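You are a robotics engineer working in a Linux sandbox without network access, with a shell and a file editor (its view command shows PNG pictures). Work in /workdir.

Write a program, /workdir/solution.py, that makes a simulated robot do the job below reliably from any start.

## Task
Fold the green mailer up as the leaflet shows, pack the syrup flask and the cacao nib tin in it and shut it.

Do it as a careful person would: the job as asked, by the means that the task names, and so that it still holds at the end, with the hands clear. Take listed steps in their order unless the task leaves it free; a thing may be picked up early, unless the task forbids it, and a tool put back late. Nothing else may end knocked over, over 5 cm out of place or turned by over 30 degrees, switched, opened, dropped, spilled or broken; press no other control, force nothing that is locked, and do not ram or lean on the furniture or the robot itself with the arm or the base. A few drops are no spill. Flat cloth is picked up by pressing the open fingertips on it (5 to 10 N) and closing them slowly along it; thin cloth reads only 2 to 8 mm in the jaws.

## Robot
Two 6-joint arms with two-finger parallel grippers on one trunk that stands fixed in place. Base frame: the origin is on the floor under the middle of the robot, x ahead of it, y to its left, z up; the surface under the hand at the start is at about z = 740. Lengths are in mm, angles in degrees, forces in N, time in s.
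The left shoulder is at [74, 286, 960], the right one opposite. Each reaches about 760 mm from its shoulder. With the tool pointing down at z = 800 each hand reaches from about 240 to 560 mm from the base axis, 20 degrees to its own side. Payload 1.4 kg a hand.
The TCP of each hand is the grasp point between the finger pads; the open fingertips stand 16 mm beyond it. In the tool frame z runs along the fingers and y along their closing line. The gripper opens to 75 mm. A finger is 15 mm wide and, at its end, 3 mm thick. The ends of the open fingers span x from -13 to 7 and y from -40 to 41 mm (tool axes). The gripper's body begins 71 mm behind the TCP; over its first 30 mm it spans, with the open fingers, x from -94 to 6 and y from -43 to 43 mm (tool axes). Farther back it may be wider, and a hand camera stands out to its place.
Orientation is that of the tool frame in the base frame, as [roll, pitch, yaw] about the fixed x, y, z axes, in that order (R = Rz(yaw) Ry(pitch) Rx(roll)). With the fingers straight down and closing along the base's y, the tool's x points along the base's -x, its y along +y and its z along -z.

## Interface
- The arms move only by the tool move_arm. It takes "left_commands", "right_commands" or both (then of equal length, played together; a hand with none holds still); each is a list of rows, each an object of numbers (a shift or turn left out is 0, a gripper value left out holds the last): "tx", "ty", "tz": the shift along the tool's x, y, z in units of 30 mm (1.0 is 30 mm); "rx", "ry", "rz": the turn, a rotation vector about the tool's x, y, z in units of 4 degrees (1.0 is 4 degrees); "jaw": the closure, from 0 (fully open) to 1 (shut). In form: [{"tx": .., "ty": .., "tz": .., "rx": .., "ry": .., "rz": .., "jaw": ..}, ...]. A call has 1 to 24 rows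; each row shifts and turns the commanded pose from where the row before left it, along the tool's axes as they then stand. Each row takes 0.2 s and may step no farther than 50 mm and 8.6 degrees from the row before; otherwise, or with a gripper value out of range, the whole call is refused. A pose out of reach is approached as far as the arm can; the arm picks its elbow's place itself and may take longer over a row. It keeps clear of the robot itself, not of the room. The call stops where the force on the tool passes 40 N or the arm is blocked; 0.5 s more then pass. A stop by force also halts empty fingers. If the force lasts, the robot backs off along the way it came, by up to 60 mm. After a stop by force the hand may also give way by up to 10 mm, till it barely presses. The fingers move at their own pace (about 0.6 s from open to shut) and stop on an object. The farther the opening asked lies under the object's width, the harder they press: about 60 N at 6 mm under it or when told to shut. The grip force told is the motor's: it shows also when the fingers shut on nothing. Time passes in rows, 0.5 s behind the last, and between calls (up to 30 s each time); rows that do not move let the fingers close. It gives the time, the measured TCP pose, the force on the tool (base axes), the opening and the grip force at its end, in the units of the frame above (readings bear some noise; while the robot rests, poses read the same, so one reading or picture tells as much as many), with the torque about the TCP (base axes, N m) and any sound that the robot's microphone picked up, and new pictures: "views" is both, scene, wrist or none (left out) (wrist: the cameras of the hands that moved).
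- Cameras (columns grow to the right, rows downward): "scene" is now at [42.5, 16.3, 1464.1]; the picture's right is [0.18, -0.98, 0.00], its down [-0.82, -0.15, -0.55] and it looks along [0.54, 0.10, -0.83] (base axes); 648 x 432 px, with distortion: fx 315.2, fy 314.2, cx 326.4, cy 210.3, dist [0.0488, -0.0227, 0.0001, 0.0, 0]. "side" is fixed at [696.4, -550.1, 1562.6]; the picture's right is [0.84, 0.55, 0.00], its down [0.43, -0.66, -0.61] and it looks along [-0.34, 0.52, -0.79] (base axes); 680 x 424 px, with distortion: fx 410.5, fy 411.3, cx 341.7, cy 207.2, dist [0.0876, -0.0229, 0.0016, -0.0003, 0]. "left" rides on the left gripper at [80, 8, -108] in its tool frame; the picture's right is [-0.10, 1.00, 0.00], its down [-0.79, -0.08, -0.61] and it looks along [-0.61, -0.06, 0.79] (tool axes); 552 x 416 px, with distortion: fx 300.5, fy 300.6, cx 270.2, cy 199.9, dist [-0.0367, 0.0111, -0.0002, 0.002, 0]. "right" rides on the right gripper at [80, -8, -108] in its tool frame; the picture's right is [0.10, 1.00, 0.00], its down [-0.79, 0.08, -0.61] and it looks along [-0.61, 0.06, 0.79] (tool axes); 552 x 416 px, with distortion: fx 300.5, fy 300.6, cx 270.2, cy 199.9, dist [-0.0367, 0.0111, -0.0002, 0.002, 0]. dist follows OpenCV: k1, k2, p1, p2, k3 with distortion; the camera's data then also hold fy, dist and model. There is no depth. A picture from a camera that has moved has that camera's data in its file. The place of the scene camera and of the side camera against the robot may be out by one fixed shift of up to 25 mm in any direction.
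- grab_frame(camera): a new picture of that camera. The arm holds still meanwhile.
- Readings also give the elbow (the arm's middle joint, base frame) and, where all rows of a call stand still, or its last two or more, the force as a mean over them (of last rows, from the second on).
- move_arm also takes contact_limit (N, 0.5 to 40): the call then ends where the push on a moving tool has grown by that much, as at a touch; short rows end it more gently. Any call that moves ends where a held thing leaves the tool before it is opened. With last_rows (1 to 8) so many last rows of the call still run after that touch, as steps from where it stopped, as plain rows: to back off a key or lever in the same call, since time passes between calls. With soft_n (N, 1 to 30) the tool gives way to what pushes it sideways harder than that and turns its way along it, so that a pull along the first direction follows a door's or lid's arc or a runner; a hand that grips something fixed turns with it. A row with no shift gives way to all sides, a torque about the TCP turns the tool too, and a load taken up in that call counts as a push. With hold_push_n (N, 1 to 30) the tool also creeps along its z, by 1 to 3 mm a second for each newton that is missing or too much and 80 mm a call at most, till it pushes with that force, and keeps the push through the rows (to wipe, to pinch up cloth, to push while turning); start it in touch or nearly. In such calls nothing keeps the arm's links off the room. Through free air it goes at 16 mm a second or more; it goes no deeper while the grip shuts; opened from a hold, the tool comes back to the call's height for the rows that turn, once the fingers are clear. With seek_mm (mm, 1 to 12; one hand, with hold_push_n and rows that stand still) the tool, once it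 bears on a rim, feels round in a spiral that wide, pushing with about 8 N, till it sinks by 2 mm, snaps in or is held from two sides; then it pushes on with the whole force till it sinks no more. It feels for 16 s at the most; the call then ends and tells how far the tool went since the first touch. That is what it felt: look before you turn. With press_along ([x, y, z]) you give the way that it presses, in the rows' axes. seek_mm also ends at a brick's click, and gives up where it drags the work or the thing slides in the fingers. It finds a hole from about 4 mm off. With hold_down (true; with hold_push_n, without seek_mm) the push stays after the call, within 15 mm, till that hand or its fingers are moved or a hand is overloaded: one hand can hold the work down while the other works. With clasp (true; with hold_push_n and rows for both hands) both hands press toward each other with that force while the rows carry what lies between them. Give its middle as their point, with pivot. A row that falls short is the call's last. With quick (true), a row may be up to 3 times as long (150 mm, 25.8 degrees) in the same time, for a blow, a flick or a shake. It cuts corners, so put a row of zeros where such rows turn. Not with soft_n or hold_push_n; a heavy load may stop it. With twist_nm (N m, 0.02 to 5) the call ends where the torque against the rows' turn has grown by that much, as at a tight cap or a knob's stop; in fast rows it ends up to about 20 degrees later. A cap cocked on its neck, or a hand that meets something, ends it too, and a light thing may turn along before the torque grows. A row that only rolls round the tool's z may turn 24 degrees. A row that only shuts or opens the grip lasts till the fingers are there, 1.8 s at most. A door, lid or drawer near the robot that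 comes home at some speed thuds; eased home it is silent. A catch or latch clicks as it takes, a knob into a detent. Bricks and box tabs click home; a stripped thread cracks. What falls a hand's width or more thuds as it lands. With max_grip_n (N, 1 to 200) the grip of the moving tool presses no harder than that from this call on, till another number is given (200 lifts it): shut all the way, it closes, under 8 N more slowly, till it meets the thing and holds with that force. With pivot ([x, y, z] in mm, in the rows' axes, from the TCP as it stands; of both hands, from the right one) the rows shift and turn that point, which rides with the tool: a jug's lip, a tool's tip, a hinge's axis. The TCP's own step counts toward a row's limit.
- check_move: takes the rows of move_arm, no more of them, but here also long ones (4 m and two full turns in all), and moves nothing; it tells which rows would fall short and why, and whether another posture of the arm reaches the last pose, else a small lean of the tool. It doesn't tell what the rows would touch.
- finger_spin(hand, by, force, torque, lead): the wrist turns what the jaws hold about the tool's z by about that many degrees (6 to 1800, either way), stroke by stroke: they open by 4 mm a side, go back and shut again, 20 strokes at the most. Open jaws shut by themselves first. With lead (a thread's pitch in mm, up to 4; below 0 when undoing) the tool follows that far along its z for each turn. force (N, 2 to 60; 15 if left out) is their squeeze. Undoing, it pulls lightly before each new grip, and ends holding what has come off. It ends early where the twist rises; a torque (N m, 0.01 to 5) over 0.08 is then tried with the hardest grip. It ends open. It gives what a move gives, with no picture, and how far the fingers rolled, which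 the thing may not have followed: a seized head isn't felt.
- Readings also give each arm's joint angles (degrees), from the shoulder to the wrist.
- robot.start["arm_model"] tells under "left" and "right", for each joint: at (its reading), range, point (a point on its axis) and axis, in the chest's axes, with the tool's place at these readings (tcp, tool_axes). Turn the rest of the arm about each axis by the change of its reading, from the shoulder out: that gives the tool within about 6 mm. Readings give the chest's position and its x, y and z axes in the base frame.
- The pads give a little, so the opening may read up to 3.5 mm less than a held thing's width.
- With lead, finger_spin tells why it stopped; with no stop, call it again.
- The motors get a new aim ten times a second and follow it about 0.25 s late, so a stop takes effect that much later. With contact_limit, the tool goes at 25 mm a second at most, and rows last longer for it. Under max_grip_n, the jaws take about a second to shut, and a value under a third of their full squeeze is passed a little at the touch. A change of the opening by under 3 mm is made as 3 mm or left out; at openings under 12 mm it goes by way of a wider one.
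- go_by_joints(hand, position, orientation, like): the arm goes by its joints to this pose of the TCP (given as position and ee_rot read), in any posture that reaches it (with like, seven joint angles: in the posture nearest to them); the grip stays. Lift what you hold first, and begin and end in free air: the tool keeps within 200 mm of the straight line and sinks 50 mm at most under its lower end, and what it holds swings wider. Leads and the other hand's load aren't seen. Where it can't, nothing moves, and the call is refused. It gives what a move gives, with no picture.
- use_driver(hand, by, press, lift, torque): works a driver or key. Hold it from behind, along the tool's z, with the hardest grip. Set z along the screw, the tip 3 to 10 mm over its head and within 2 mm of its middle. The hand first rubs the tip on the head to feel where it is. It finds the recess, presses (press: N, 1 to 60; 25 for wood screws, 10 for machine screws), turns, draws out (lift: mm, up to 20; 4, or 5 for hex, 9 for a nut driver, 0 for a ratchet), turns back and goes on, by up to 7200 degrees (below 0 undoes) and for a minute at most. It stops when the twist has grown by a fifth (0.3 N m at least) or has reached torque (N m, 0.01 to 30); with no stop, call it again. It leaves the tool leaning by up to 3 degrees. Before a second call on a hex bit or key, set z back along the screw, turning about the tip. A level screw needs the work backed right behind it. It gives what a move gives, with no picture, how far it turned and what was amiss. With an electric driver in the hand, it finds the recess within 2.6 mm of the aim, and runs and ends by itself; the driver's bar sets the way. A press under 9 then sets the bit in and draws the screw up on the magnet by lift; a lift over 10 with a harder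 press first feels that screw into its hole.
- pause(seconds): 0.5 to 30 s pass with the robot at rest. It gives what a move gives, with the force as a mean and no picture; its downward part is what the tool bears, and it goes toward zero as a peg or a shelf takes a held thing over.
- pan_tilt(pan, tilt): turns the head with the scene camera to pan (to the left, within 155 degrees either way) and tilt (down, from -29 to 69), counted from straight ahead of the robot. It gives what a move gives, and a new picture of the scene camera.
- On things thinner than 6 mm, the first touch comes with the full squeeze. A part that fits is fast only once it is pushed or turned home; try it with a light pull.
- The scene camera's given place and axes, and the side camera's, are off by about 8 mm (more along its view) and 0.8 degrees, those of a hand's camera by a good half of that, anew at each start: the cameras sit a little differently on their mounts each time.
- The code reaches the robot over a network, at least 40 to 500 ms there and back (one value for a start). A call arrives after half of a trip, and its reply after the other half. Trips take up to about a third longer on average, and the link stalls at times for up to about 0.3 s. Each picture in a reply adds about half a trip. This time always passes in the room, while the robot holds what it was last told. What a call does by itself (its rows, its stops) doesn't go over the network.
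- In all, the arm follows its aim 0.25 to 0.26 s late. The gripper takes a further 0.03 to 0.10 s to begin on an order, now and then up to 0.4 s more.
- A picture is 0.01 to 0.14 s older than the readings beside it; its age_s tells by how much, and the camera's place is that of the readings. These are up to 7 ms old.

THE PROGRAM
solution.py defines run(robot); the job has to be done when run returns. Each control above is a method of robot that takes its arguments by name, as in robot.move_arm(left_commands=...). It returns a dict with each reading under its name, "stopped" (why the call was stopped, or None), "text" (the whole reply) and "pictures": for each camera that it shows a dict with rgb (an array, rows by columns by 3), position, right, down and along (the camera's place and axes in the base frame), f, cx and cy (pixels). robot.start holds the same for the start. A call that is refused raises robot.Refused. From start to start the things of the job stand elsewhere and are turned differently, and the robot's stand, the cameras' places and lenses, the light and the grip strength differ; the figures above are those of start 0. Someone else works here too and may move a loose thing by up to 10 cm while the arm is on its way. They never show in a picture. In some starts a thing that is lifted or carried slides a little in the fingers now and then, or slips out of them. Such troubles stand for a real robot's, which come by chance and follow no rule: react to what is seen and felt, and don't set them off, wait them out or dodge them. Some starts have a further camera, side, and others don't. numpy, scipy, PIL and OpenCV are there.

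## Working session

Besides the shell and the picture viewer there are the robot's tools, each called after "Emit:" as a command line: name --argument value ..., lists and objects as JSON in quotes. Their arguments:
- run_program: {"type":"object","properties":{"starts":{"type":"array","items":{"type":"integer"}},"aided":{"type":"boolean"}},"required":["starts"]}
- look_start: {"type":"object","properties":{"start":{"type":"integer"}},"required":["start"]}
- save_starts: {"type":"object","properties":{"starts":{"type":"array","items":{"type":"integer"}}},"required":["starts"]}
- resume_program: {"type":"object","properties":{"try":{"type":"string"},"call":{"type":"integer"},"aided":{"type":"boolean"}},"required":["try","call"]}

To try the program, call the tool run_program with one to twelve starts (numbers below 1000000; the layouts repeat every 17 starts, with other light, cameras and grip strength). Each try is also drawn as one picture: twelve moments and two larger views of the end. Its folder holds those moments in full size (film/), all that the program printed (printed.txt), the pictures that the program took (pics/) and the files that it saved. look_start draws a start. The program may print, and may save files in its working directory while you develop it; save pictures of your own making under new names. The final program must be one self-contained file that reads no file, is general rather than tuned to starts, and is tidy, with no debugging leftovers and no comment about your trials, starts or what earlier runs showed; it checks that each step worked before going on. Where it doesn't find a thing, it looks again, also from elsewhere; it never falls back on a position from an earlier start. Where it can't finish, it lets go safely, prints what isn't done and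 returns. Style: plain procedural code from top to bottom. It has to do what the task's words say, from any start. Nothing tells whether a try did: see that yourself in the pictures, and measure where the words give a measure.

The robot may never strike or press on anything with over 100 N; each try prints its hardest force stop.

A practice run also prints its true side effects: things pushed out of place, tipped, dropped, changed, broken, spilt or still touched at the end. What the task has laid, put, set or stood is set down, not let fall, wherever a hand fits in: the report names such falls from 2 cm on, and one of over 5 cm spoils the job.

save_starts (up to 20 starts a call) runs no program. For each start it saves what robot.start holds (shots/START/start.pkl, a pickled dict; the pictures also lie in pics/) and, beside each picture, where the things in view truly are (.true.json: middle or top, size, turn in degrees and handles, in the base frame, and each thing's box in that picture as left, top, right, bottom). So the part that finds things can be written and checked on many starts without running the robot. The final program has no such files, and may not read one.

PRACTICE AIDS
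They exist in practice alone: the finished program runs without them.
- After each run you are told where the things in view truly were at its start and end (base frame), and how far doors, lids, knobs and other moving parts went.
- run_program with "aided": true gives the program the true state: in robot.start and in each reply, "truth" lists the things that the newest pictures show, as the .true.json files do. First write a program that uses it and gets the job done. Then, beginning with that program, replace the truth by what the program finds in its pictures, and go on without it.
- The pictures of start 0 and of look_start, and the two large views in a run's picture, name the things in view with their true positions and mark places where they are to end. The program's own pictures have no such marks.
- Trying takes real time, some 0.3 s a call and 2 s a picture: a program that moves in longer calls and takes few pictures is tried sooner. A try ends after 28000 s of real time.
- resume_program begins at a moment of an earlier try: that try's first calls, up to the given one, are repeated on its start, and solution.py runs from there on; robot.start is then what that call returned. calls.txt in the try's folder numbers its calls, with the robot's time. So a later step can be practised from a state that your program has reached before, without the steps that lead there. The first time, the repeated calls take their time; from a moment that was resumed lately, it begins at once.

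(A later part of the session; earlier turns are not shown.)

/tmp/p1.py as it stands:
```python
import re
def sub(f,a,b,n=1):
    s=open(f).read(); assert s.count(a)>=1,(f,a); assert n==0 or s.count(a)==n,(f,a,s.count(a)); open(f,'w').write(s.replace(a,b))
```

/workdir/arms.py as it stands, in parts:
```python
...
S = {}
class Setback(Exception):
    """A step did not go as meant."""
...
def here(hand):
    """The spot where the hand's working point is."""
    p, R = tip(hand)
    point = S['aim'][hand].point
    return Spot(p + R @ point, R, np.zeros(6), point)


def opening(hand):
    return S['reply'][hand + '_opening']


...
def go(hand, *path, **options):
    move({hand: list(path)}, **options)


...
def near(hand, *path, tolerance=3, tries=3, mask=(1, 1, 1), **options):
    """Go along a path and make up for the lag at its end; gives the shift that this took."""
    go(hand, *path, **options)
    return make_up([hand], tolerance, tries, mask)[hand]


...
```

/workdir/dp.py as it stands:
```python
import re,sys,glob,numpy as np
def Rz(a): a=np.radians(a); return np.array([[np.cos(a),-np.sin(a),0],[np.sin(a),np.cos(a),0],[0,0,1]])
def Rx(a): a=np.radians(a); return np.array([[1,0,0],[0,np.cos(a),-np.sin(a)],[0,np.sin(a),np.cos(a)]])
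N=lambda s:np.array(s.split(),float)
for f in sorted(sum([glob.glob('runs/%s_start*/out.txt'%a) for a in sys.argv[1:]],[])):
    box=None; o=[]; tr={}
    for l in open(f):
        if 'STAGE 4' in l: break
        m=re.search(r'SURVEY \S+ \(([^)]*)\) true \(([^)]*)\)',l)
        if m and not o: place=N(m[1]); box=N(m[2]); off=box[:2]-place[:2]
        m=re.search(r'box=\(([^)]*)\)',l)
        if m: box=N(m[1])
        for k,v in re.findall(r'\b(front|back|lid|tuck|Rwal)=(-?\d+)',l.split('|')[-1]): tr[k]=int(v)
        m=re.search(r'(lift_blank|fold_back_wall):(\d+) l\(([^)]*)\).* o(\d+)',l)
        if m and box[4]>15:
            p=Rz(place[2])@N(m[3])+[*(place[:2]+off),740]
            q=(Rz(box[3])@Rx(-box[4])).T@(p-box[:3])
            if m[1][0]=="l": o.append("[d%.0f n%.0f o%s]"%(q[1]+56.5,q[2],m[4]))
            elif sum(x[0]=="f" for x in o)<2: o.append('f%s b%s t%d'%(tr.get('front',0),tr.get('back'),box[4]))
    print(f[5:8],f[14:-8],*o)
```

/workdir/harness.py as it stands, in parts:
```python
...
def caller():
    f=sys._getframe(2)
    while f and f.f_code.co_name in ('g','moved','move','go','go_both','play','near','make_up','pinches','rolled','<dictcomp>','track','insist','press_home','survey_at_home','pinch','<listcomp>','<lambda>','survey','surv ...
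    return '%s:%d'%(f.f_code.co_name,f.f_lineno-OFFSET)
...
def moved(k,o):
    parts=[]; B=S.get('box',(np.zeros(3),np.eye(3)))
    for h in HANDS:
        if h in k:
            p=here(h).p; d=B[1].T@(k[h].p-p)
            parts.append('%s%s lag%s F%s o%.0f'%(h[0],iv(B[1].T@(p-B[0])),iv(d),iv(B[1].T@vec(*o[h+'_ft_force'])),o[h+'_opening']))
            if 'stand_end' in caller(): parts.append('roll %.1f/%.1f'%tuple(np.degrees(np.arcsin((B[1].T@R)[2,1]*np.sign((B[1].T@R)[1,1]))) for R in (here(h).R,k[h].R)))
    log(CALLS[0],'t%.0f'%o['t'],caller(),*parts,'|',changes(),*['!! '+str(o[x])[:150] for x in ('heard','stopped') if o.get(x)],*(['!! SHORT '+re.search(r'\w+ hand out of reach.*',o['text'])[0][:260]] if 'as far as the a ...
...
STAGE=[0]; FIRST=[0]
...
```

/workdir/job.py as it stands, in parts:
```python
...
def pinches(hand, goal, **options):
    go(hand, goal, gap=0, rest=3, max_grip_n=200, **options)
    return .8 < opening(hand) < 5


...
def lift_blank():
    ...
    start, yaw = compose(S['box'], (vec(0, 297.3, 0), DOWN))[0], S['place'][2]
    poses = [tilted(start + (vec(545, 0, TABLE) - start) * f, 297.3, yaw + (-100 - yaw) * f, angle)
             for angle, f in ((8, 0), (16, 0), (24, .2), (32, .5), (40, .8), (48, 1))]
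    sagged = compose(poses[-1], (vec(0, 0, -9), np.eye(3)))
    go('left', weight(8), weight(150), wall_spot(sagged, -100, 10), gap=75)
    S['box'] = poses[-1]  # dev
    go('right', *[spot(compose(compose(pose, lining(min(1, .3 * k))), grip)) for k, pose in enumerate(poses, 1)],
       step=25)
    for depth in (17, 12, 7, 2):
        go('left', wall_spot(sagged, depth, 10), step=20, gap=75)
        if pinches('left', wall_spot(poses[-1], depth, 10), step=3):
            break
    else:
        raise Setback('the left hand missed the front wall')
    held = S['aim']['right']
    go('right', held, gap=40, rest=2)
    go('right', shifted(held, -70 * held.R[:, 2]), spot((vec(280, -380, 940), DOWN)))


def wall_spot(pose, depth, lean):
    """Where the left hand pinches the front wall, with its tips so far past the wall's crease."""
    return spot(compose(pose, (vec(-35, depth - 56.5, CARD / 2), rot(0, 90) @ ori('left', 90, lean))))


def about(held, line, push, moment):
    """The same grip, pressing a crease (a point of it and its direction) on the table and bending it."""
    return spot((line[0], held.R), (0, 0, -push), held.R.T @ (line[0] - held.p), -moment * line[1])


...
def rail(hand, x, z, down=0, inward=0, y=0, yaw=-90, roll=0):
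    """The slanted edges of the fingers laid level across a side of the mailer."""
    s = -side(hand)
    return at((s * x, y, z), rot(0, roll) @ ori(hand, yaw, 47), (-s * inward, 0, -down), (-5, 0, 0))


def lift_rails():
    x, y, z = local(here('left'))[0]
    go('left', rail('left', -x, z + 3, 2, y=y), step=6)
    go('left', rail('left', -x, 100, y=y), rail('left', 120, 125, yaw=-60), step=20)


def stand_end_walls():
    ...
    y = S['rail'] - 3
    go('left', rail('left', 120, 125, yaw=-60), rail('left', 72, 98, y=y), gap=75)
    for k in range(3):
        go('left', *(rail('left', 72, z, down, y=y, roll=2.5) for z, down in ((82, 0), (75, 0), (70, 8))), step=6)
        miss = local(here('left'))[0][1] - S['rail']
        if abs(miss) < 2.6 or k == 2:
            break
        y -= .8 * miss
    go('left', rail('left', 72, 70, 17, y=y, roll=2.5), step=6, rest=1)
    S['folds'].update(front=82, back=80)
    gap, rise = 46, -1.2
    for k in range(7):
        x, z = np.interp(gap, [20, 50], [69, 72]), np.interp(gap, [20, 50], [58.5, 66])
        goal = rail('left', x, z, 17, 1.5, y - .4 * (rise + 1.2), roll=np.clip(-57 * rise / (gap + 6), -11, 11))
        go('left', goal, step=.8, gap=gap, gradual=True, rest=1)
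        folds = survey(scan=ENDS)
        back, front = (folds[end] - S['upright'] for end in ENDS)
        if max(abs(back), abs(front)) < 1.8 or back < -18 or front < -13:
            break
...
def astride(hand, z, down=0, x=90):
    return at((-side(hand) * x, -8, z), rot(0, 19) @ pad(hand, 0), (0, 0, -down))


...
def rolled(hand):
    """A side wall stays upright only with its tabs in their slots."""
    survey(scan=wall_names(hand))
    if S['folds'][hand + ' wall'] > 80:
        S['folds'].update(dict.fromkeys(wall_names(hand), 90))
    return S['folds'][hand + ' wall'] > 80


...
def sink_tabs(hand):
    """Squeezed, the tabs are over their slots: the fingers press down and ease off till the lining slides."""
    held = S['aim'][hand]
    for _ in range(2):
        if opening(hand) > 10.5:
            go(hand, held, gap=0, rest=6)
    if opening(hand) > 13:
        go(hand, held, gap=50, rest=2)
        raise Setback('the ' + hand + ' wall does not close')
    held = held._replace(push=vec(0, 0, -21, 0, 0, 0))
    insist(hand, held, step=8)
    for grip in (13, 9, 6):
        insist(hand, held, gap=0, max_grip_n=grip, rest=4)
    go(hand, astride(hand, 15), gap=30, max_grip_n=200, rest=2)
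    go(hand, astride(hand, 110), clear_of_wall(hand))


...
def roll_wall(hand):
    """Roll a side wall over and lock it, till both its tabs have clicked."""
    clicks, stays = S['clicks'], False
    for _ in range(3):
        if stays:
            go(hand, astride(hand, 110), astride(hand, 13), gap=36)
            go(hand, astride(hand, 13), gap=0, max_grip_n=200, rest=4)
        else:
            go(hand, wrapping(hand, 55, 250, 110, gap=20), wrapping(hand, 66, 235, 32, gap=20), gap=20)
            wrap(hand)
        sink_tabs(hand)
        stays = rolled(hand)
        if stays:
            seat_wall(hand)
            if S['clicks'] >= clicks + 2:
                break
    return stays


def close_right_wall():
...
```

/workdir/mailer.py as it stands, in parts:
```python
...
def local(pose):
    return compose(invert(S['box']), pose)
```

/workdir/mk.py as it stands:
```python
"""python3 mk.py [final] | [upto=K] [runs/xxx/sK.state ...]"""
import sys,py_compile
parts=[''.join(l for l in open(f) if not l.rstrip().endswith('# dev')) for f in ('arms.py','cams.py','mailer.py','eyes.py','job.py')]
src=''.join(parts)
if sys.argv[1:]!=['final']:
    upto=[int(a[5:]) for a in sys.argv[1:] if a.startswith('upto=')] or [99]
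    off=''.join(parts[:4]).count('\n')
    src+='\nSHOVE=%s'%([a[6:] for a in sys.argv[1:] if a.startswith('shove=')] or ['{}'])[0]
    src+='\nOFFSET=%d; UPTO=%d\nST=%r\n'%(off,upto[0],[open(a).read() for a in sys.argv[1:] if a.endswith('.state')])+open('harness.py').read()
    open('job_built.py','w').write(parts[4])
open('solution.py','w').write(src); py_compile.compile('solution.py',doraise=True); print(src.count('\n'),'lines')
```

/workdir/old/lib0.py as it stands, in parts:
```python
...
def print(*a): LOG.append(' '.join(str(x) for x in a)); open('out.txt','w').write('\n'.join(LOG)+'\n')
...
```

```bash
cd /workdir; cat > sk.py <<'EOF'
import re,sys,glob
for f in sorted(sum([glob.glob('runs/%s_start*/out.txt'%a) for a in sys.argv[1:]],[])):
    o=[]; st=0
    for l in open(f):
        if l.startswith('== STAGE'): st=l.split()[2]
        m=re.search(r'(sink_tabs|seat_wall):\d+ [lr]\((-?\d+) (-?\d+) (-?\d+)\) lag\S+ \S+ \S+ F\(\S+ \S+ (-?\d+)\) o(\S+)( g\S+)?',l)
        if m and int(m[5])>6:
            t=re.search(r'[LR]top=(\d+)',l)
            o.append('%sz%s F%s o%s%s%s%s'%('SEAT '*(m[1][1]=='e'),m[4],m[5],m[6],m[7] or '',' t'+t[1] if t else '',' C'*l.count('click')))
        if 'RESULT' in l and o: print(f[5:8],f[14:-8],st,' | '.join(o)); o=[]
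EOF
python3 sk.py 050 051 | cut -c1-150
```

```text
050 102 8 z17 F21 o8 | z11 F16 o9 t80 C C | z11 F16 o9 | z11 F17 o9 | SEAT z66 F26 o0 t93
050 102 9 z16 F18 o8 | SEAT z69 F24 o0 t92 C C
050 129 8 z16 F22 o8 | z15 F21 o9 t83 C C | z13 F19 o9 | z9 F15 o9 | SEAT z67 F29 o0 t92
050 129 9 z12 F19 o8 | z11 F19 o9 t80 C C | z11 F17 o9 | z5 F13 o9 | SEAT z66 F25 o0 t93
050 137 8 z10 F21 o8 | z10 F17 o9 t80 C C | z9 F18 o9 | z6 F13 o9 | SEAT z71 F24 o0 t93
050 137 9 z14 F21 o8 | z13 F22 o9 t80 C C | z9 F17 o9 | z8 F16 o9 | SEAT z72 F25 o0 t93
050 140 8 z16 F22 o8 | z13 F18 o9 t81 C C | z12 F18 o9 | z13 F16 o9 | SEAT z71 F26 o0 t92
050 140 9 z13 F18 o8 | z12 F18 o9 t81 C C | z9 F15 o9 | z8 F14 o9 | SEAT z74 F22 o0 t93
050 142 8 z17 F21 o8 | z16 F20 o9 t82 C C | z11 F16 o9 | z11 F17 o9 | SEAT z68 F25 o0 t92
050 142 9 z17 F22 o8 | z16 F21 o9 t81 C C | z11 F15 o9 | z11 F14 o9 | SEAT z69 F25 o0 t92
050 143 8 z12 F21 o8 | z11 F19 o9 t80 C C | z7 F15 o9 | z7 F15 o9 | SEAT z68 F24 o0 t92
050 143 9 z16 F20 o8 | z16 F19 o9 t80 C C | z13 F15 o9 | z12 F16 o9 | SEAT z74 F25 o0 t92
050 144 8 z13 F21 o8 | z12 F19 o9 t80 C C | z11 F17 o9 | z7 F14 o9 | SEAT z68 F25 o0 t93
050 144 9 z11 F19 o8 | z10 F18 o9 t80 | z10 F17 o9 C C | z7 F13 o9 | SEAT z63 F24 o0 t92
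050 148 8 z16 F19 o8 | z16 F19 o9 t80 C C | z13 F14 o9 | z9 F14 o9 | SEAT z70 F26 o0 t92
050 148 9 z13 F21 o8 | z12 F20 o9 t81 C C | z10 F16 o9 | z8 F14 o9 | SEAT z67 F24 o0 t92
050 149 8 z14 F19 o8 | z12 F18 o9 t80 C C | z9 F14 o9 | z9 F16 o9 | SEAT z73 F24 o0 t91
050 149 9 z12 F19 o8 | z11 F18 o9 t81 C C | z9 F15 o9 | z8 F15 o9 | SEAT z69 F24 o0 t92
050 150 8 z16 F22 o8 | z13 F20 o9 t81 C C | z9 F16 o9 | z9 F17 o9 | SEAT z65 F25 o0 t92
050 150 9 z21 F21 o8 | z20 F22 o8 | z20 F23 o8 | z20 F21 o8 | SEAT z72 F25 o0 t93 C C
050 152 8 z13 F21 o8 | z8 F16 o9 t81 C C | z5 F15 o9 | z5 F15 o9 | SEAT z68 F26 o0 t93
050 152 9 z13 F19 o8 | z12 F19 o8 | z12 F20 o8 | z12 F20 o8 | SEAT z69 F24 o0 t92 C C
051 149 8 z16 F23 o8 | z13 F18 o9 t82 C C | z10 F16 o9 | z9 F15 o9 | SEAT z73 F25 o0 t92
051 149 9 z13 F21 o8 | z11 F18 o9 t81 C C | z8 F15 o9 | z8 F16 o9 | SEAT z69 F27 o0 t92
051 171 8 z14 F18 o8 | z13 F16 o9 t80 C C | z13 F14 o9 | z7 F11 o9 | SEAT z71 F23 o0 t92
051 171 9 z12 F18 o8 | z11 F17 o9 t80 C C | z7 F13 o9 | z7 F13 o9 | SEAT z70 F24 o0 t93
051 172 8 z12 F18 o8 | z11 F20 o9 t80 C C | z8 F14 o9 | z7 F14 o9 | SEAT z70 F26 o0 t93
051 172 9 z11 F20 o9 | z11 F18 o9 t80 C C | z11 F18 o9 | z8 F16 o9 | SEAT z66 F24 o0 t92
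051 173 8 z13 F20 o8 | z12 F17 o9 t80 C C | z9 F14 o9 | z6 F13 o9 | SEAT z75 F26 o0 t92
051 173 9 z13 F19 o8 | z12 F19 o9 t81 C C | z8 F14 o9 | z7 F14 o9 | SEAT z61 F24 o0 t92
051 174 8 z18 F22 o8 | z12 F17 o9 t82 C C | z11 F17 o9 | z12 F18 o9 | SEAT z70 F24 o0 t92
051 174 9 z12 F18 o9 | z12 F19 o9 | z12 F19 o9 | z12 F20 o9 | SEAT z74 F22 o0 t92 C C
051 175 8 z14 F20 o8 | z11 F16 o9 t81 C C | z8 F14 o9 | z8 F15 o9 | SEAT z67 F24 o0 t92
051 175 9 z17 F22 o8 | z12 F18 o9 t82 C C | z9 F16 o9 | z9 F16 o9 | SEAT z68 F26 o0 t93
051 176 8 z17 F21 o8 | z14 F20 o9 t80 C C | z15 F17 o9 | z11 F15 o9 | SEAT z66 F25 o0 t92
051 176 9 z19 F23 o8 | z18 F22 o9 t81 C C | z16 F19 o9 | z11 F18 o9 | SEAT z69 F24 o0 t92
051 181 8 z12 F21 o8 | z10 F18 o9 t82 C C | z8 F15 o9 | z5 F12 o9 | SEAT z65 F25 o0 t93
051 181 9 z17 F23 o8 | z13 F19 o9 t81 C C | z11 F18 o9 | z11 F18 o9 | SEAT z71 F29 o0 t92
051 184 8 z14 F21 o8 | z13 F20 o9 t80 C C | z13 F19 o9 | z8 F16 o9 | SEAT z65 F25 o0 t92
051 184 9 z17 F23 o8 | z15 F22 o9 t80 C C | z15 F19 o9 | z10 F17 o9 | SEAT z66 F24 o0 t92
051 186 8 z12 F21 o8 | z11 F21 o9 t81 C C | z8 F18 o9 | z5 F16 o9 | SEAT z70 F27 o0 t92
051 186 9 z12 F19 o9 | z12 F20 o8 | z12 F20 o8 | z12 F21 o8 | SEAT z71 F26 o0 | SEAT z68 F28 o0 t71 | z12 F18 o8 | z12 F16 o9 | z11 F16 o9 t80 C C | z
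```

```bash
cd /workdir; cat > /tmp/e2.py <<'EOF'
exec(open('/tmp/p1.py').read())
sub('job.py',"""    for depth in (17, 12, 7, 2):
        go('left', wall_spot(sagged, depth, 10), step=20, gap=75)
        if pinches('left', wall_spot(poses[-1], depth, 10), step=3):
            break
    else:
        raise Setback('the left hand missed the front wall')
""","""    take_front_wall(sagged, poses[-1])
""")
sub('job.py',"""def about(held, line""","""def take_front_wall(sagged, pose):
    \"\"\"Pinch as far past the wall's crease as the fingers still shut, so that they keep it straight.\"\"\"
    for depth in np.arange(23, 0, -3.5):
        go('left', wall_spot(sagged, depth - 9, 10), wall_spot(sagged, depth, 10), step=20)
        if pinches('left', wall_spot(pose, depth, 10), step=3):
            return
        go('left', wall_spot(sagged, depth, 10), gap=75, rest=2)
    raise Setback('the left hand missed the front wall')


def about(held, line""")
sub('job.py',"""    go('left', rail('left', 72, 70, 17, y=y, roll=2.5), step=6, rest=1)
    S['folds'].update(front=82, back=80)
""","""    go('left', *(rail('left', 72, 69, down, y=y, roll=2.5) for down in (11, 13, 15, 17)), gap=63, gradual=True)
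    if abs(local(here('left'))[0][1] - S['rail']) > 11:
        lift_rails()
        raise Setback('the end walls have given way')
    S['folds'].update(front=82, back=80)
""")
sub('job.py',"""    if opening(hand) > 13:
        go(hand, held, gap=50, rest=2)
        raise""","""    if not 5 < opening(hand) < 13:
        go(hand, held, gap=50, rest=2)
        raise""")
sub('job.py',"""            go(hand, astride(hand, 110), astride(hand, 13), gap=36)
            go(hand, astride(hand, 13), gap=0, max_grip_n=200, rest=4)
""","""            go(hand, astride(hand, 110), gap=48)
            near(hand, astride(hand, 60), astride(hand, 15), step=15, mask=(0, 1, 1), tries=1)
            go(hand, S['aim'][hand], gap=0, max_grip_n=200, rest=4)
""")
sub('job.py',"""            if S['clicks'] >= clicks + 2:
                break
    return stays
""","""            if S['clicks'] >= clicks + 2:
                break
            stays = rolled(hand)
    return stays
""")
sub('harness.py',"""            if 'stand_end' in caller()""","""            if 'sink_tabs' in caller(): parts[-1]=parts[-1][:parts[-1].rindex(' o')]+' o%.1f g%.0f'%(o[h+'_opening'],o[h+'_grasp_force'])
            if 'stand_end' in caller()""")
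sub('dp.py',"(lift_blank|fold_back_wall)","(take_front_wall|lift_blank|fold_back_wall)")
sub('dp.py','m[1][0]=="l"','m[1][0] in "lt"')
EOF
python3 /tmp/e2.py; python3 dry.py 1 3:3 | cut -c1-170 | head -8;  python3 dry.py 1 8:8 | grep -E "stand_end|==" | cut -c1-170; grep -n "def lift_rails" -A5 job.py
```

```text
18 t44 lift_blank 261 r 12 | boxr -1.2 f-1.2 right_lining 11
19 t46 take_front_wall 277 l 7 | boxl -9.4 body front 6 | boxr -1.2 f-1.2 right_lining 0
20 t48 take_front_wall 278 l 7 | boxl -9.4 body front 0 | boxr -1.2 f-1.2 right_lining 0
21 t50 lift_blank 265 r 3 | boxl -9.4 body front 0
22 t54 lift_blank 266 r 17 | boxl -9.4 body front 0
23 t57 fold_back_wall 296 l 13 | boxl -0.4 f+1.1 front 12
24 t61 fold_back_wall 298 l 15 | boxl -0.4 f-1.1 front 14 | far -605
25 t65 fold_back_wall 299 l 14 | boxl -0.4 f+1.1 front 13 | boxplate 6.2 left_lining 
15 t34 stand_end_walls 507 l 9 | boxl -0.9 f+1.1 left_front_ear 8
16 t37 stand_end_walls 507 l 10 | boxl -1.0 f+1.1 left_front_ear 9
17 t38 stand_end_walls 512 l 4 | boxl -1.7 f+1.1 left_front_ear 0
18 t41 stand_end_walls 521 l 7 | boxl -0.2 f-1.1 left_back_ear 6
19 t42 stand_end_walls 521 l 3 | boxl -0.7 f-1.1 left_back_ear 2
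== 8 close_right_wall True t86 calls 38 [368.   0. -90.]
494:def lift_rails():
495-    x, y, z = local(here('left'))[0]
496-    go('left', rail('left', -x, z + 3, 2, y=y), step=6)
497-    go('left', rail('left', -x, 100, y=y), rail('left', 120, 125, yaw=-60), step=20)
498-
499-
```

```bash
cd /workdir; for f in runs/05[01]_start*/out.txt; do awk -v n=${f:5:12} '/^== STAGE/{s=$3} /^==/{next} s>0&&s<10&&/(syrup|cacao)=/&&!/drag:/{split($0,a,"|"); print n,s,$3,a[2]}' $f; done | cut -c1-150 | head -30; for f in runs/05[01]_start*/out.txt; do awk -v n=${f:5:12} '/^== STAGE/{s=$3} (s==10||s==11)&&/ pack:| pick:/{match($0,/ o[0-9]+/); o=o substr($0,RSTART,RLENGTH)} END{print n,o}' $f; done | head -24 | cut -c1-170
```

```text
051_start151 3 fold_back_wall:291  box=(476 115 763 -41 22) syrup=(515 386 751 -9 0) Lwal=2 front=103 back=22 lid=0 Rwal=2
050_start102  o75 o75 o75 o52 o52 o52 o52 o52 o52 o52 o60 o60 o75 o75 o75 o75 o51 o51 o51 o51 o51 o51 o60 o60
050_start129  o75 o75 o75 o52 o52 o52 o52 o52 o52 o52 o52 o60 o60 o75 o75 o75 o75 o52 o52 o52 o52 o52 o52 o60 o60
050_start137  o75 o75 o75 o75 o75 o52 o52 o52 o52 o52 o52 o52 o52 o60 o60 o75 o75 o75 o75 o52 o52 o52 o52 o52 o52 o52 o60 o60
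050_start140  o75 o75 o52 o52 o52 o52 o52 o52 o52 o52 o60 o60 o75 o75 o75 o52 o52 o51 o51 o51 o51 o51 o60 o60
050_start142  o74 o74 o52 o52 o52 o52 o52 o52 o52 o60 o60 o75 o75 o75 o52 o52 o52 o52 o52 o52 o60 o60
050_start143  o74 o74 o52 o52 o52 o52 o52 o52 o52 o60 o60 o74 o74 o74 o74 o51 o51 o51 o51 o51 o51 o51 o60 o60
050_start144  o75 o75 o75 o52 o52 o52 o52 o52 o52 o52 o52 o60 o60 o75 o75 o52 o52 o52 o52 o52 o52 o52 o60 o60
050_start148  o75 o75 o75 o75 o75 o52 o52 o52 o52 o52 o52 o52 o60 o60 o75 o75 o51 o51 o51 o51 o51 o51 o51 o60 o60
050_start149  o75 o75 o52 o52 o52 o52 o52 o52 o52 o52 o60 o60 o75 o75 o75 o75 o75 o52 o52 o52 o52 o52 o51 o60 o60
050_start150  o75 o75 o75 o75 o52 o52 o52 o52 o52 o52 o52 o52 o52 o60 o60 o75 o75 o75 o75 o51 o51 o51 o51 o51 o51 o51 o60 o60
050_start151 
050_start152  o75 o75 o52 o52 o52 o52 o52 o52 o52 o60 o60 o75 o75 o52 o52 o52 o52 o52 o52 o52 o60 o60
051_start102 
051_start149  o75 o75 o75 o52 o52 o52 o52 o52 o52 o52 o52 o52 o60 o60 o75 o75 o51 o51 o51 o51 o51 o51 o51 o60 o60
051_start151 
051_start171  o75 o75 o75 o52 o52 o52 o52 o52 o52 o52 o52 o60 o60 o75 o75 o52 o52 o52 o52 o52 o52 o60 o60
051_start172  o75 o75 o75 o52 o52 o52 o52 o52 o52 o52 o52 o60 o60 o75 o75 o52 o52 o52 o52 o52 o52 o52 o52 o60 o60
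051_start173  o75 o75 o52 o52 o52 o52 o52 o52 o52 o60 o60 o75 o75 o52 o52 o52 o52 o52 o52 o52 o60 o60
051_start174  o75 o75 o75 o52 o52 o52 o52 o52 o52 o52 o52 o60 o60 o75 o75 o75 o75 o75 o51 o51 o51 o51 o51 o51 o60 o60
051_start175  o75 o75 o75 o75 o52 o52 o52 o52 o52 o52 o60 o60 o75 o75 o75 o75 o75 o51 o51 o51 o51 o51 o51 o51 o59 o59
051_start176  o75 o75 o52 o52 o52 o52 o52 o52 o60 o60 o74 o74 o52 o52 o52 o52 o52 o52 o60 o60
051_start181  o75 o75 o75 o75 o52 o52 o52 o52 o52 o52 o52 o60 o60 o75 o75 o75 o52 o52 o52 o52 o52 o52 o52 o60 o60
051_start184  o75 o75 o75 o52 o52 o52 o52 o52 o52 o52 o60 o60 o74 o74 o74 o52 o52 o52 o52 o52 o52 o52 o60 o60
051_start186  o75 o75 o75 o52 o52 o52 o52 o52 o52 o52 o60 o60 o75 o75 o75 o52 o52 o52 o52 o52 o52 o52 o60 o60
```

```bash
cd /workdir; python3 mk.py
```

```text
1796 lines
```

Emit:
run_program --starts '[102,151,186,177,178,179,180,182,183,185,187,190]' --aided true

```text
start 102: the program ran to its end; ended at 757 s after 388 calls; force stops 0; side effects: none; picture: runs/052_start102/film.png
truly, at the start (base frame, mm): green mailer middle [317.0, -108.0, 741.0], turned -82.0 degrees; syrup flask middle [333.0, 226.0, 751.0], turned 20.0 degrees; green mailer inside top [321.0, -107.0, 743.0], turned -82.0 degrees; cacao nib tin middle [545.0, -312.0, 750.0], turned -115.0 degrees; green mailer left inner wall middle [288.0, 93.0, 741.0], turned to 0.0 degrees (shut 90.0, open 0.0); green mailer left wall top middle [293.0, 56.0, 741.0], turned to 0.0 degrees (shut 90.0, open 0.0); green mailer left outer wall middle [299.0, 19.0, 741.0], turned to -0.0 degrees (shut 90.0, open 0.0); green mailer left front ear middle [212.0, -7.0, 741.0], turned to -0.0 degrees (shut 90.0, open 0.0); green mailer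 left back ear middle [389.0, 19.0, 741.0], turned to 0.0 degrees (shut 90.0, open 0.0); green mailer front wall middle [228.0, -121.0, 741.0], turned to 0.0 degrees (shut 90.0, open 0.0); green mailer left lid wing middle [480.0, 25.0, 741.0], turned to 0.0 degrees (shut 90.0, open 0.0); green mailer back wall middle [408.0, -95.0, 741.0], turned to -0.0 degrees (shut 90.0, open 0.0); green mailer right inner wall middle [347.0, -309.0, 741.0], turned to 0.0 degrees (shut 90.0, open 0.0); green mailer right wall top middle [342.0, -272.0, 741.0], turned to 0.0 degrees (shut 90.0, open 0.0); green mailer lid middle [496.0, -82.0, 741.0], turned to -0.0 degrees (shut 90.0, open 0.0); green mailer right front ear middle [246.0, -235.0, 741.0], turned to -0.0 degrees (shut 90.0, open 0.0)
truly, at the end (base frame, mm): green mailer middle [382.0, -11.0, 741.0], turned -89.0 degrees; syrup flask middle [410.0, -19.0, 754.0], turned -89.0 degrees; cacao nib tin middle [409.0, -11.0, 775.0], turned -89.0 degrees; green mailer right wall top middle [382.0, -101.0, 811.0], turned to 90.3 degrees (shut 90.0, open 0.0); green mailer left wall top middle [381.0, 79.0, 810.0], turned to 91.1 degrees (shut 90.0, open 0.0); green mailer right front ear middle [351.0, -101.0, 775.0], turned to 89.5 degrees (shut 90.0, open 0.0); green mailer right outer wall middle [383.0, -104.0, 776.0], turned to 89.6 degrees (shut 90.0, open 0.0); green mailer left front ear middle [349.0, 79.0, 775.0], turned to 89.5 degrees (shut 90.0, open 0.0); green mailer left outer wall middle [381.0, 83.0, 776.0], turned to 89.6 degrees (shut 90.0, open 0.0); green mailer right inner wall middle [382.0, -97.0, 777.0], turned to 89.1 degrees (shut 90.0, open 0.0); green mailer right lid wing middle [384.0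, -92.0, 783.0], turned to 92.9 degrees (shut 90.0, open 0.0); green mailer left inner wall middle [381.0, 75.0, 776.0], turned to 88.3 degrees (shut 90.0, open 0.0); green mailer left lid wing middle [382.0, 70.0, 783.0], turned to 92.8 degrees (shut 90.0, open 0.0); green mailer left back ear middle [411.0, 79.0, 774.0], turned to 89.5 degrees (shut 90.0, open 0.0); green mailer lid middle [382.0, -11.0, 808.0], turned to 91.3 degrees (shut 90.0, open 0.0); green mailer front wall middle [325.0, -12.0, 776.0], turned to 89.3 degrees (shut 90.0, open 0.0)
truly, parts that move: green mailer left inner wall turns from 90 (shut) to 0 (open) degrees: 0 at the start, 0 to 109.1 on the way, 88.3 at the end; green mailer left wall top turns from 90 (shut) to 0 (open) degrees: 0 at the start, -0.2 to 99.4 on the way, 91.1 at the end; green mailer left outer wall turns from 90 (shut) to 0 (open) degrees: -0 at the start, -1.6 to 90.4 on the way, 89.6 at the end; green mailer left front ear turns from 90 (shut) to 0 (open) degrees: -0 at the start, -1.7 to 166.6 on the way, 89.5 at the end; green mailer left back ear turns from 90 (shut) to 0 (open) degrees: 0 at the start, -0.4 to 155.9 on the way, 89.5 at the end; green mailer front wall turns from 90 (shut) to 0 (open) degrees: 0 at the start, -9 to 137.3 on the way, 89.3 at the end; green mailer left lid wing turns from 90 (shut) to 0 (open) degrees: 0 at the start, -0.7 to 172 on the way, 92.8 at the end; green mailer back wall turns from 90 (shut) to 0 (open) degrees: -0 at the start, -0 to 136.9 on the way, 91.1 at the end
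The mailer is folded, packed and shut.

start 151: the program ran to its end; ended at 736 s after 402 calls; force stops 0; side effects: none; picture: runs/052_start151/film.png
truly, at the start (base frame, mm): green mailer middle [365.0, 48.0, 741.0], turned -111.0 degrees; syrup flask middle [509.0, 366.0, 751.0], turned -3.0 degrees; green mailer inside top [369.0, 47.0, 743.0], turned -111.0 degrees; cacao nib tin middle [536.0, -238.0, 750.0], turned 80.0 degrees; green mailer right inner wall middle [293.0, -142.0, 741.0], turned to 0.0 degrees (shut 90.0, open 0.0); green mailer left inner wall middle [437.0, 238.0, 741.0], turned to 0.0 degrees (shut 90.0, open 0.0); green mailer right wall top middle [307.0, -107.0, 741.0], turned to 0.0 degrees (shut 90.0, open 0.0); green mailer left front ear middle [322.0, 187.0, 741.0], turned to -0.0 degrees (shut 90.0, open 0.0); green mailer left wall top middle [424.0, 203.0, 741.0], turned to 0.0 degrees (shut 90.0, open 0.0); green mailer right lid wing middle [496.0, -117.0, 741.0], turned to 0.0 degrees (shut 90.0, open 0.0); green mailer right back ear middle [408.0, -91.0, 741.0], turned to 0.0 degrees (shut 90.0, open 0.0); basil capsule middle [497.0, 895.0, 751.0], turned -90.0 degrees
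truly, at the end (base frame, mm): green mailer middle [430.0, -193.0, 741.0], turned -49.0 degrees; syrup flask middle [462.0, -187.0, 754.0], turned -50.0 degrees; green mailer inside top [433.0, -191.0, 743.0], turned -49.0 degrees; cacao nib tin middle [459.0, -183.0, 775.0], turned 131.0 degrees; green mailer tuck flap middle [423.0, -199.0, 927.0], turned to 45.7 degrees (shut 90.0, open 0.0); green mailer front wall middle [388.0, -230.0, 776.0], turned to 90.5 degrees (shut 90.0, open 0.0); green mailer right lid wing middle [493.0, -246.0, 854.0], turned to 91.8 degrees (shut 90.0, open 0.0); green mailer lid middle [458.0, -169.0, 862.0], turned to 18.3 degrees (shut 90.0, open 0.0); green mailer right wall top middle [489.0, -261.0, 811.0], turned to 90.3 degrees (shut 90.0, open 0.0); green mailer left lid wing middle [387.0, -123.0, 854.0], turned to 91.4 degrees (shut 90.0, open 0.0); green mailer right inner wall middle [487.0, -259.0, 777.0], turned to 89.1 degrees (shut 90.0, open 0.0); green mailer left wall top middle [371.0, -125.0, 810.0], turned to 90.8 degrees (shut 90.0, open 0.0); green mailer right outer wall middle [491.0, -264.0, 776.0], turned to 89.6 degrees (shut 90.0, open 0.0); green mailer left inner wall middle [374.0, -128.0, 776.0], turned to 88.6 degrees (shut 90.0, open 0.0); green mailer left outer wall middle [369.0, -122.0, 776.0], turned to 89.6 degrees (shut 90.0, open 0.0); green mailer back wall middle [472.0, -157.0, 776.0], turned to 91.1 degrees (shut 90.0, open 0.0)
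truly, parts that move: green mailer right inner wall turns from 90 (shut) to 0 (open) degrees: 0 at the start, -2.5 to 111.2 on the way, 89.1 at the end; green mailer left inner wall turns from 90 (shut) to 0 (open) degrees: 0 at the start, 0 to 109 on the way, 88.6 at the end; green mailer right wall top turns from 90 (shut) to 0 (open) degrees: 0 at the start, -2.9 to 92.6 on the way, 90.3 at the end; green mailer left front ear turns from 90 (shut) to 0 (open) degrees: -0 at the start, -1.5 to 165.1 on the way, 89.5 at the end; green mailer left wall top turns from 90 (shut) to 0 (open) degrees: 0 at the start, 0 to 99.6 on the way, 90.8 at the end; green mailer right lid wing turns from 90 (shut) to 0 (open) degrees: 0 at the start, 0 to 172 on the way, 91.8 at the end; green mailer right back ear turns from 90 (shut) to 0 (open) degrees: 0 at the start, 0 to 162.9 on the way, 89.5 at the end; green mailer left outer wall turns from 90 (shut) to 0 (open) degrees: -0 at the start, -1.9 to 90.4 on the way, 89.6 at the end
Not done: folding the tuck flap, shutting the lid. a place is out of reach

start 186: the program ran to its end; ended at 764 s after 389 calls; force stops 0; side effects: none; picture: runs/052_start186/film.png
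truly, at the start (base frame, mm): green mailer middle [284.0, -37.0, 741.0], turned -105.0 degrees; syrup flask middle [445.0, 237.0, 751.0], turned 8.0 degrees; green mailer inside top [288.0, -38.0, 743.0], turned -105.0 degrees; cacao nib tin middle [347.0, -378.0, 750.0], turned 17.0 degrees; green mailer left outer wall middle [317.0, 87.0, 741.0], turned to -0.0 degrees (shut 90.0, open 0.0); green mailer left wall top middle [326.0, 123.0, 741.0], turned to 0.0 degrees (shut 90.0, open 0.0); green mailer right back ear middle [341.0, -171.0, 741.0], turned to 0.0 degrees (shut 90.0, open 0.0); green mailer left inner wall middle [336.0, 159.0, 741.0], turned to 0.0 degrees (shut 90.0, open 0.0); green mailer left back ear middle [400.0, 51.0, 741.0], turned to 0.0 degrees (shut 90.0, open 0.0); green mailer left front ear middle [227.0, 97.0, 741.0], turned to -0.0 degrees (shut 90.0, open 0.0); green mailer right wall top middle [242.0, -198.0, 741.0], turned to 0.0 degrees (shut 90.0, open 0.0); green mailer right outer wall middle [251.0, -161.0, 741.0], turned to -0.0 degrees (shut 90.0, open 0.0); green mailer right lid wing middle [431.0, -187.0, 741.0], turned to 0.0 degrees (shut 90.0, open 0.0); green mailer right inner wall middle [232.0, -234.0, 741.0], turned to 0.0 degrees (shut 90.0, open 0.0); green mailer back wall middle [372.0, -60.0, 741.0], turned to -0.0 degrees (shut 90.0, open 0.0); green mailer front wall middle [196.0, -14.0, 741.0], turned to 0.0 degrees (shut 90.0, open 0.0)
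truly, at the end (base frame, mm): green mailer middle [371.0, -9.0, 741.0], turned -90.0 degrees; syrup flask middle [399.0, -15.0, 754.0], turned -90.0 degrees; green mailer inside top [375.0, -9.0, 743.0], turned -90.0 degrees; cacao nib tin middle [399.0, -11.0, 775.0], turned 89.0 degrees; green mailer right wall top middle [370.0, -99.0, 810.0], turned to 90.7 degrees (shut 90.0, open 0.0); green mailer right front ear middle [339.0, -99.0, 775.0], turned to 89.5 degrees (shut 90.0, open 0.0); green mailer left wall top middle [372.0, 81.0, 810.0], turned to 91.7 degrees (shut 90.0, open 0.0); green mailer right outer wall middle [370.0, -103.0, 776.0], turned to 89.6 degrees (shut 90.0, open 0.0); green mailer right inner wall middle [370.0, -95.0, 776.0], turned to 88.7 degrees (shut 90.0, open 0.0); green mailer right lid wing middle [372.0, -90.0, 783.0], turned to 92.3 degrees (shut 90.0, open 0.0); green mailer left front ear middle [340.0, 81.0, 775.0], turned to 89.5 degrees (shut 90.0, open 0.0); green mailer left outer wall middle [372.0, 85.0, 776.0], turned to 89.6 degrees (shut 90.0, open 0.0); green mailer right back ear middle [401.0, -99.0, 774.0], turned to 89.5 degrees (shut 90.0, open 0.0); green mailer left inner wall middle [372.0, 77.0, 776.0], turned to 87.7 degrees (shut 90.0, open 0.0); green mailer left lid wing middle [373.0, 72.0, 783.0], turned to 91.9 degrees (shut 90.0, open 0.0); green mailer left back ear middle [402.0, 81.0, 774.0], turned to 89.5 degrees (shut 90.0, open 0.0)
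truly, parts that move: green mailer left outer wall turns from 90 (shut) to 0 (open) degrees: -0 at the start, -1.6 to 90.4 on the way, 89.6 at the end; green mailer left wall top turns from 90 (shut) to 0 (open) degrees: 0 at the start, 0 to 99.6 on the way, 91.7 at the end; green mailer right back ear turns from 90 (shut) to 0 (open) degrees: 0 at the start, 0 to 162.5 on the way, 89.5 at the end; green mailer left inner wall turns from 90 (shut) to 0 (open) degrees: 0 at the start, 0 to 109.1 on the way, 87.7 at the end; green mailer left back ear turns from 90 (shut) to 0 (open) degrees: 0 at the start, -0.6 to 153.7 on the way, 89.5 at the end; green mailer left front ear turns from 90 (shut) to 0 (open) degrees: -0 at the start, -1.6 to 166.6 on the way, 89.5 at the end; green mailer right wall top turns from 90 (shut) to 0 (open) degrees: 0 at the start, -5.3 to 98.4 on the way, 90.7 at the end; green mailer right outer wall turns from 90 (shut) to 0 (open) degrees: -0 at the start, -0.5 to 121.4 on the way, 89.6 at the end
The mailer is folded, packed and shut.

start 177: the program ran to its end; ended at 790 s after 366 calls; force stops 0; side effects: none; picture: runs/052_start177/film.png
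truly, at the start (base frame, mm): green mailer middle [277.0, -43.0, 741.0], turned -84.0 degrees; syrup flask middle [414.0, 305.0, 751.0], turned 117.0 degrees; green mailer inside top [281.0, -42.0, 743.0], turned -84.0 degrees; cacao nib tin middle [386.0, -382.0, 750.0], turned 68.0 degrees; green mailer left back ear middle [355.0, 81.0, 741.0], turned to 0.0 degrees (shut 90.0, open 0.0); green mailer right back ear middle [378.0, -148.0, 741.0], turned to 0.0 degrees (shut 90.0, open 0.0); green mailer left wall top middle [260.0, 122.0, 741.0], turned to 0.0 degrees (shut 90.0, open 0.0); green mailer left outer wall middle [264.0, 85.0, 741.0], turned to -0.0 degrees (shut 90.0, open 0.0); green mailer right wall top middle [294.0, -208.0, 741.0], turned to 0.0 degrees (shut 90.0, open 0.0); green mailer right outer wall middle [290.0, -170.0, 741.0], turned to -0.0 degrees (shut 90.0, open 0.0); green mailer left inner wall middle [257.0, 159.0, 741.0], turned to 0.0 degrees (shut 90.0, open 0.0); green mailer right inner wall middle [298.0, -245.0, 741.0], turned to 0.0 degrees (shut 90.0, open 0.0); green mailer left lid wing middle [446.0, 83.0, 741.0], turned to 0.0 degrees (shut 90.0, open 0.0); green mailer right lid wing middle [468.0, -131.0, 741.0], turned to 0.0 degrees (shut 90.0, open 0.0); green mailer left front ear middle [176.0, 63.0, 741.0], turned to -0.0 degrees (shut 90.0, open 0.0); green mailer right front ear middle [200.0, -166.0, 741.0], turned to -0.0 degrees (shut 90.0, open 0.0)
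truly, at the end (base frame, mm): green mailer middle [382.0, -5.0, 741.0], turned -91.0 degrees; syrup flask middle [410.0, 0.0, 754.0], turned 89.0 degrees; green mailer inside top [386.0, -5.0, 743.0], turned -91.0 degrees; green mailer right wall top middle [381.0, -95.0, 811.0], turned to 90.2 degrees (shut 90.0, open 0.0); green mailer left wall top middle [383.0, 85.0, 810.0], turned to 91.5 degrees (shut 90.0, open 0.0); green mailer right front ear middle [349.0, -95.0, 775.0], turned to 89.5 degrees (shut 90.0, open 0.0); green mailer right outer wall middle [381.0, -99.0, 776.0], turned to 89.6 degrees (shut 90.0, open 0.0); green mailer left front ear middle [351.0, 85.0, 775.0], turned to 89.5 degrees (shut 90.0, open 0.0); green mailer right inner wall middle [381.0, -92.0, 777.0], turned to 89.2 degrees (shut 90.0, open 0.0); green mailer left outer wall middle [383.0, 88.0, 776.0], turned to 89.6 degrees (shut 90.0, open 0.0); green mailer right lid wing middle [383.0, -86.0, 783.0], turned to 93.4 degrees (shut 90.0, open 0.0); green mailer left inner wall middle [383.0, 81.0, 776.0], turned to 87.9 degrees (shut 90.0, open 0.0); green mailer right back ear middle [412.0, -96.0, 774.0], turned to 89.5 degrees (shut 90.0, open 0.0); green mailer left lid wing middle [384.0, 75.0, 783.0], turned to 93.2 degrees (shut 90.0, open 0.0); green mailer left back ear middle [413.0, 85.0, 774.0], turned to 89.5 degrees (shut 90.0, open 0.0); green mailer lid middle [382.0, -5.0, 808.0], turned to 91.3 degrees (shut 90.0, open 0.0)
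truly, parts that move: green mailer left back ear turns from 90 (shut) to 0 (open) degrees: 0 at the start, -0.3 to 160.6 on the way, 89.5 at the end; green mailer right back ear turns from 90 (shut) to 0 (open) degrees: 0 at the start, 0 to 159.3 on the way, 89.5 at the end; green mailer left wall top turns from 90 (shut) to 0 (open) degrees: 0 at the start, 0 to 99.6 on the way, 91.5 at the end; green mailer left outer wall turns from 90 (shut) to 0 (open) degrees: -0 at the start, -2.5 to 90.4 on the way, 89.6 at the end; green mailer right wall top turns from 90 (shut) to 0 (open) degrees: 0 at the start, -4.1 to 92.5 on the way, 90.2 at the end; green mailer right outer wall turns from 90 (shut) to 0 (open) degrees: -0 at the start, -0 to 120.5 on the way, 89.6 at the end; green mailer left inner wall turns from 90 (shut) to 0 (open) degrees: 0 at the start, 0 to 108.9 on the way, 87.9 at the end; green mailer right inner wall turns from 90 (shut) to 0 (open) degrees: 0 at the start, -3.6 to 110.4 on the way, 89.2 at the end
The mailer is folded, packed and shut.

start 178: the program ran to its end; ended at 610 s after 299 calls; force stops 0; side effects: none; picture: runs/052_start178/film.png
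truly, at the start (base frame, mm): green mailer middle [375.0, 32.0, 741.0], turned -60.0 degrees; syrup flask middle [311.0, 326.0, 751.0], turned 49.0 degrees; green mailer inside top [378.0, 34.0, 743.0], turned -60.0 degrees; cacao nib tin middle [437.0, -292.0, 750.0], turned -7.0 degrees; green mailer right front ear middle [356.0, -113.0, 741.0], turned to -0.0 degrees (shut 90.0, open 0.0); green mailer left wall top middle [291.0, 175.0, 741.0], turned to 0.0 degrees (shut 90.0, open 0.0); green mailer left inner wall middle [272.0, 207.0, 741.0], turned to 0.0 degrees (shut 90.0, open 0.0); green mailer left outer wall middle [310.0, 142.0, 741.0], turned to -0.0 degrees (shut 90.0, open 0.0); green mailer front wall middle [297.0, -14.0, 741.0], turned to 0.0 degrees (shut 90.0, open 0.0); green mailer left front ear middle [239.0, 86.0, 741.0], turned to -0.0 degrees (shut 90.0, open 0.0); green mailer left back ear middle [394.0, 177.0, 741.0], turned to 0.0 degrees (shut 90.0, open 0.0); green mailer right outer wall middle [440.0, -78.0, 741.0], turned to -0.0 degrees (shut 90.0, open 0.0); green mailer right wall top middle [459.0, -111.0, 741.0], turned to 0.0 degrees (shut 90.0, open 0.0); green mailer right inner wall middle [478.0, -143.0, 741.0], turned to 0.0 degrees (shut 90.0, open 0.0); green mailer back wall middle [453.0, 78.0, 741.0], turned to -0.0 degrees (shut 90.0, open 0.0); green mailer left lid wing middle [476.0, 216.0, 741.0], turned to 0.0 degrees (shut 90.0, open 0.0)
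truly, at the end (base frame, mm): green mailer middle [391.0, -4.0, 741.0], turned -92.0 degrees; syrup flask middle [419.0, -10.0, 754.0], turned -92.0 degrees; green mailer inside top [395.0, -4.0, 743.0], turned -92.0 degrees; cacao nib tin middle [419.0, -5.0, 775.0], turned 88.0 degrees; green mailer right wall top middle [388.0, -95.0, 811.0], turned to 90.4 degrees (shut 90.0, open 0.0); green mailer left wall top middle [393.0, 86.0, 810.0], turned to 91.4 degrees (shut 90.0, open 0.0); green mailer right front ear middle [357.0, -94.0, 775.0], turned to 89.5 degrees (shut 90.0, open 0.0); green mailer left front ear middle [362.0, 87.0, 775.0], turned to 89.5 degrees (shut 90.0, open 0.0); green mailer right outer wall middle [388.0, -98.0, 776.0], turned to 89.6 degrees (shut 90.0, open 0.0); green mailer left outer wall middle [394.0, 89.0, 776.0], turned to 89.6 degrees (shut 90.0, open 0.0); green mailer right inner wall middle [389.0, -91.0, 777.0], turned to 89.0 degrees (shut 90.0, open 0.0); green mailer right lid wing middle [390.0, -85.0, 783.0], turned to 92.4 degrees (shut 90.0, open 0.0); green mailer left inner wall middle [393.0, 82.0, 776.0], turned to 88.0 degrees (shut 90.0, open 0.0); green mailer left lid wing middle [395.0, 76.0, 783.0], turned to 93.5 degrees (shut 90.0, open 0.0); green mailer right back ear middle [419.0, -95.0, 774.0], turned to 89.5 degrees (shut 90.0, open 0.0); green mailer left back ear middle [424.0, 85.0, 774.0], turned to 89.5 degrees (shut 90.0, open 0.0)
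truly, parts that move: green mailer right front ear turns from 90 (shut) to 0 (open) degrees: -0 at the start, -3.1 to 165.3 on the way, 89.5 at the end; green mailer left wall top turns from 90 (shut) to 0 (open) degrees: 0 at the start, 0 to 99.6 on the way, 91.4 at the end; green mailer left inner wall turns from 90 (shut) to 0 (open) degrees: 0 at the start, 0 to 108.6 on the way, 88 at the end; green mailer left outer wall turns from 90 (shut) to 0 (open) degrees: -0 at the start, -1.7 to 90.4 on the way, 89.6 at the end; green mailer front wall turns from 90 (shut) to 0 (open) degrees: 0 at the start, -8.5 to 137 on the way, 89.3 at the end; green mailer left front ear turns from 90 (shut) to 0 (open) degrees: -0 at the start, -1.5 to 165.7 on the way, 89.5 at the end; green mailer left back ear turns from 90 (shut) to 0 (open) degrees: 0 at the start, -0.3 to 158.9 on the way, 89.5 at the end; green mailer right outer wall turns from 90 (shut) to 0 (open) degrees: -0 at the start, -0 to 120.7 on the way, 89.6 at the end
The mailer is folded, packed and shut.

start 179: the program ran to its end; ended at 658 s after 302 calls; force stops 0; side effects: none; picture: runs/052_start179/film.png
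truly, at the start (base frame, mm): green mailer middle [372.0, 40.0, 741.0], turned -87.0 degrees; syrup flask middle [418.0, 437.0, 751.0], turned -33.0 degrees; green mailer inside top [376.0, 41.0, 743.0], turned -87.0 degrees; cacao nib tin middle [338.0, -378.0, 750.0], turned -93.0 degrees; green mailer left front ear middle [276.0, 150.0, 741.0], turned to -0.0 degrees (shut 90.0, open 0.0); green mailer left outer wall middle [365.0, 168.0, 741.0], turned to -0.0 degrees (shut 90.0, open 0.0); green mailer left wall top middle [363.0, 206.0, 741.0], turned to 0.0 degrees (shut 90.0, open 0.0); green mailer left inner wall middle [361.0, 243.0, 741.0], turned to 0.0 degrees (shut 90.0, open 0.0); green mailer front wall middle [281.0, 35.0, 741.0], turned to 0.0 degrees (shut 90.0, open 0.0); green mailer left back ear middle [455.0, 160.0, 741.0], turned to 0.0 degrees (shut 90.0, open 0.0); green mailer back wall middle [463.0, 45.0, 741.0], turned to -0.0 degrees (shut 90.0, open 0.0); green mailer right front ear middle [289.0, -79.0, 741.0], turned to -0.0 degrees (shut 90.0, open 0.0); green mailer left lid wing middle [546.0, 157.0, 741.0], turned to 0.0 degrees (shut 90.0, open 0.0); green mailer right outer wall middle [379.0, -87.0, 741.0], turned to -0.0 degrees (shut 90.0, open 0.0); green mailer lid middle [552.0, 50.0, 741.0], turned to -0.0 degrees (shut 90.0, open 0.0); green mailer right back ear middle [468.0, -70.0, 741.0], turned to 0.0 degrees (shut 90.0, open 0.0)
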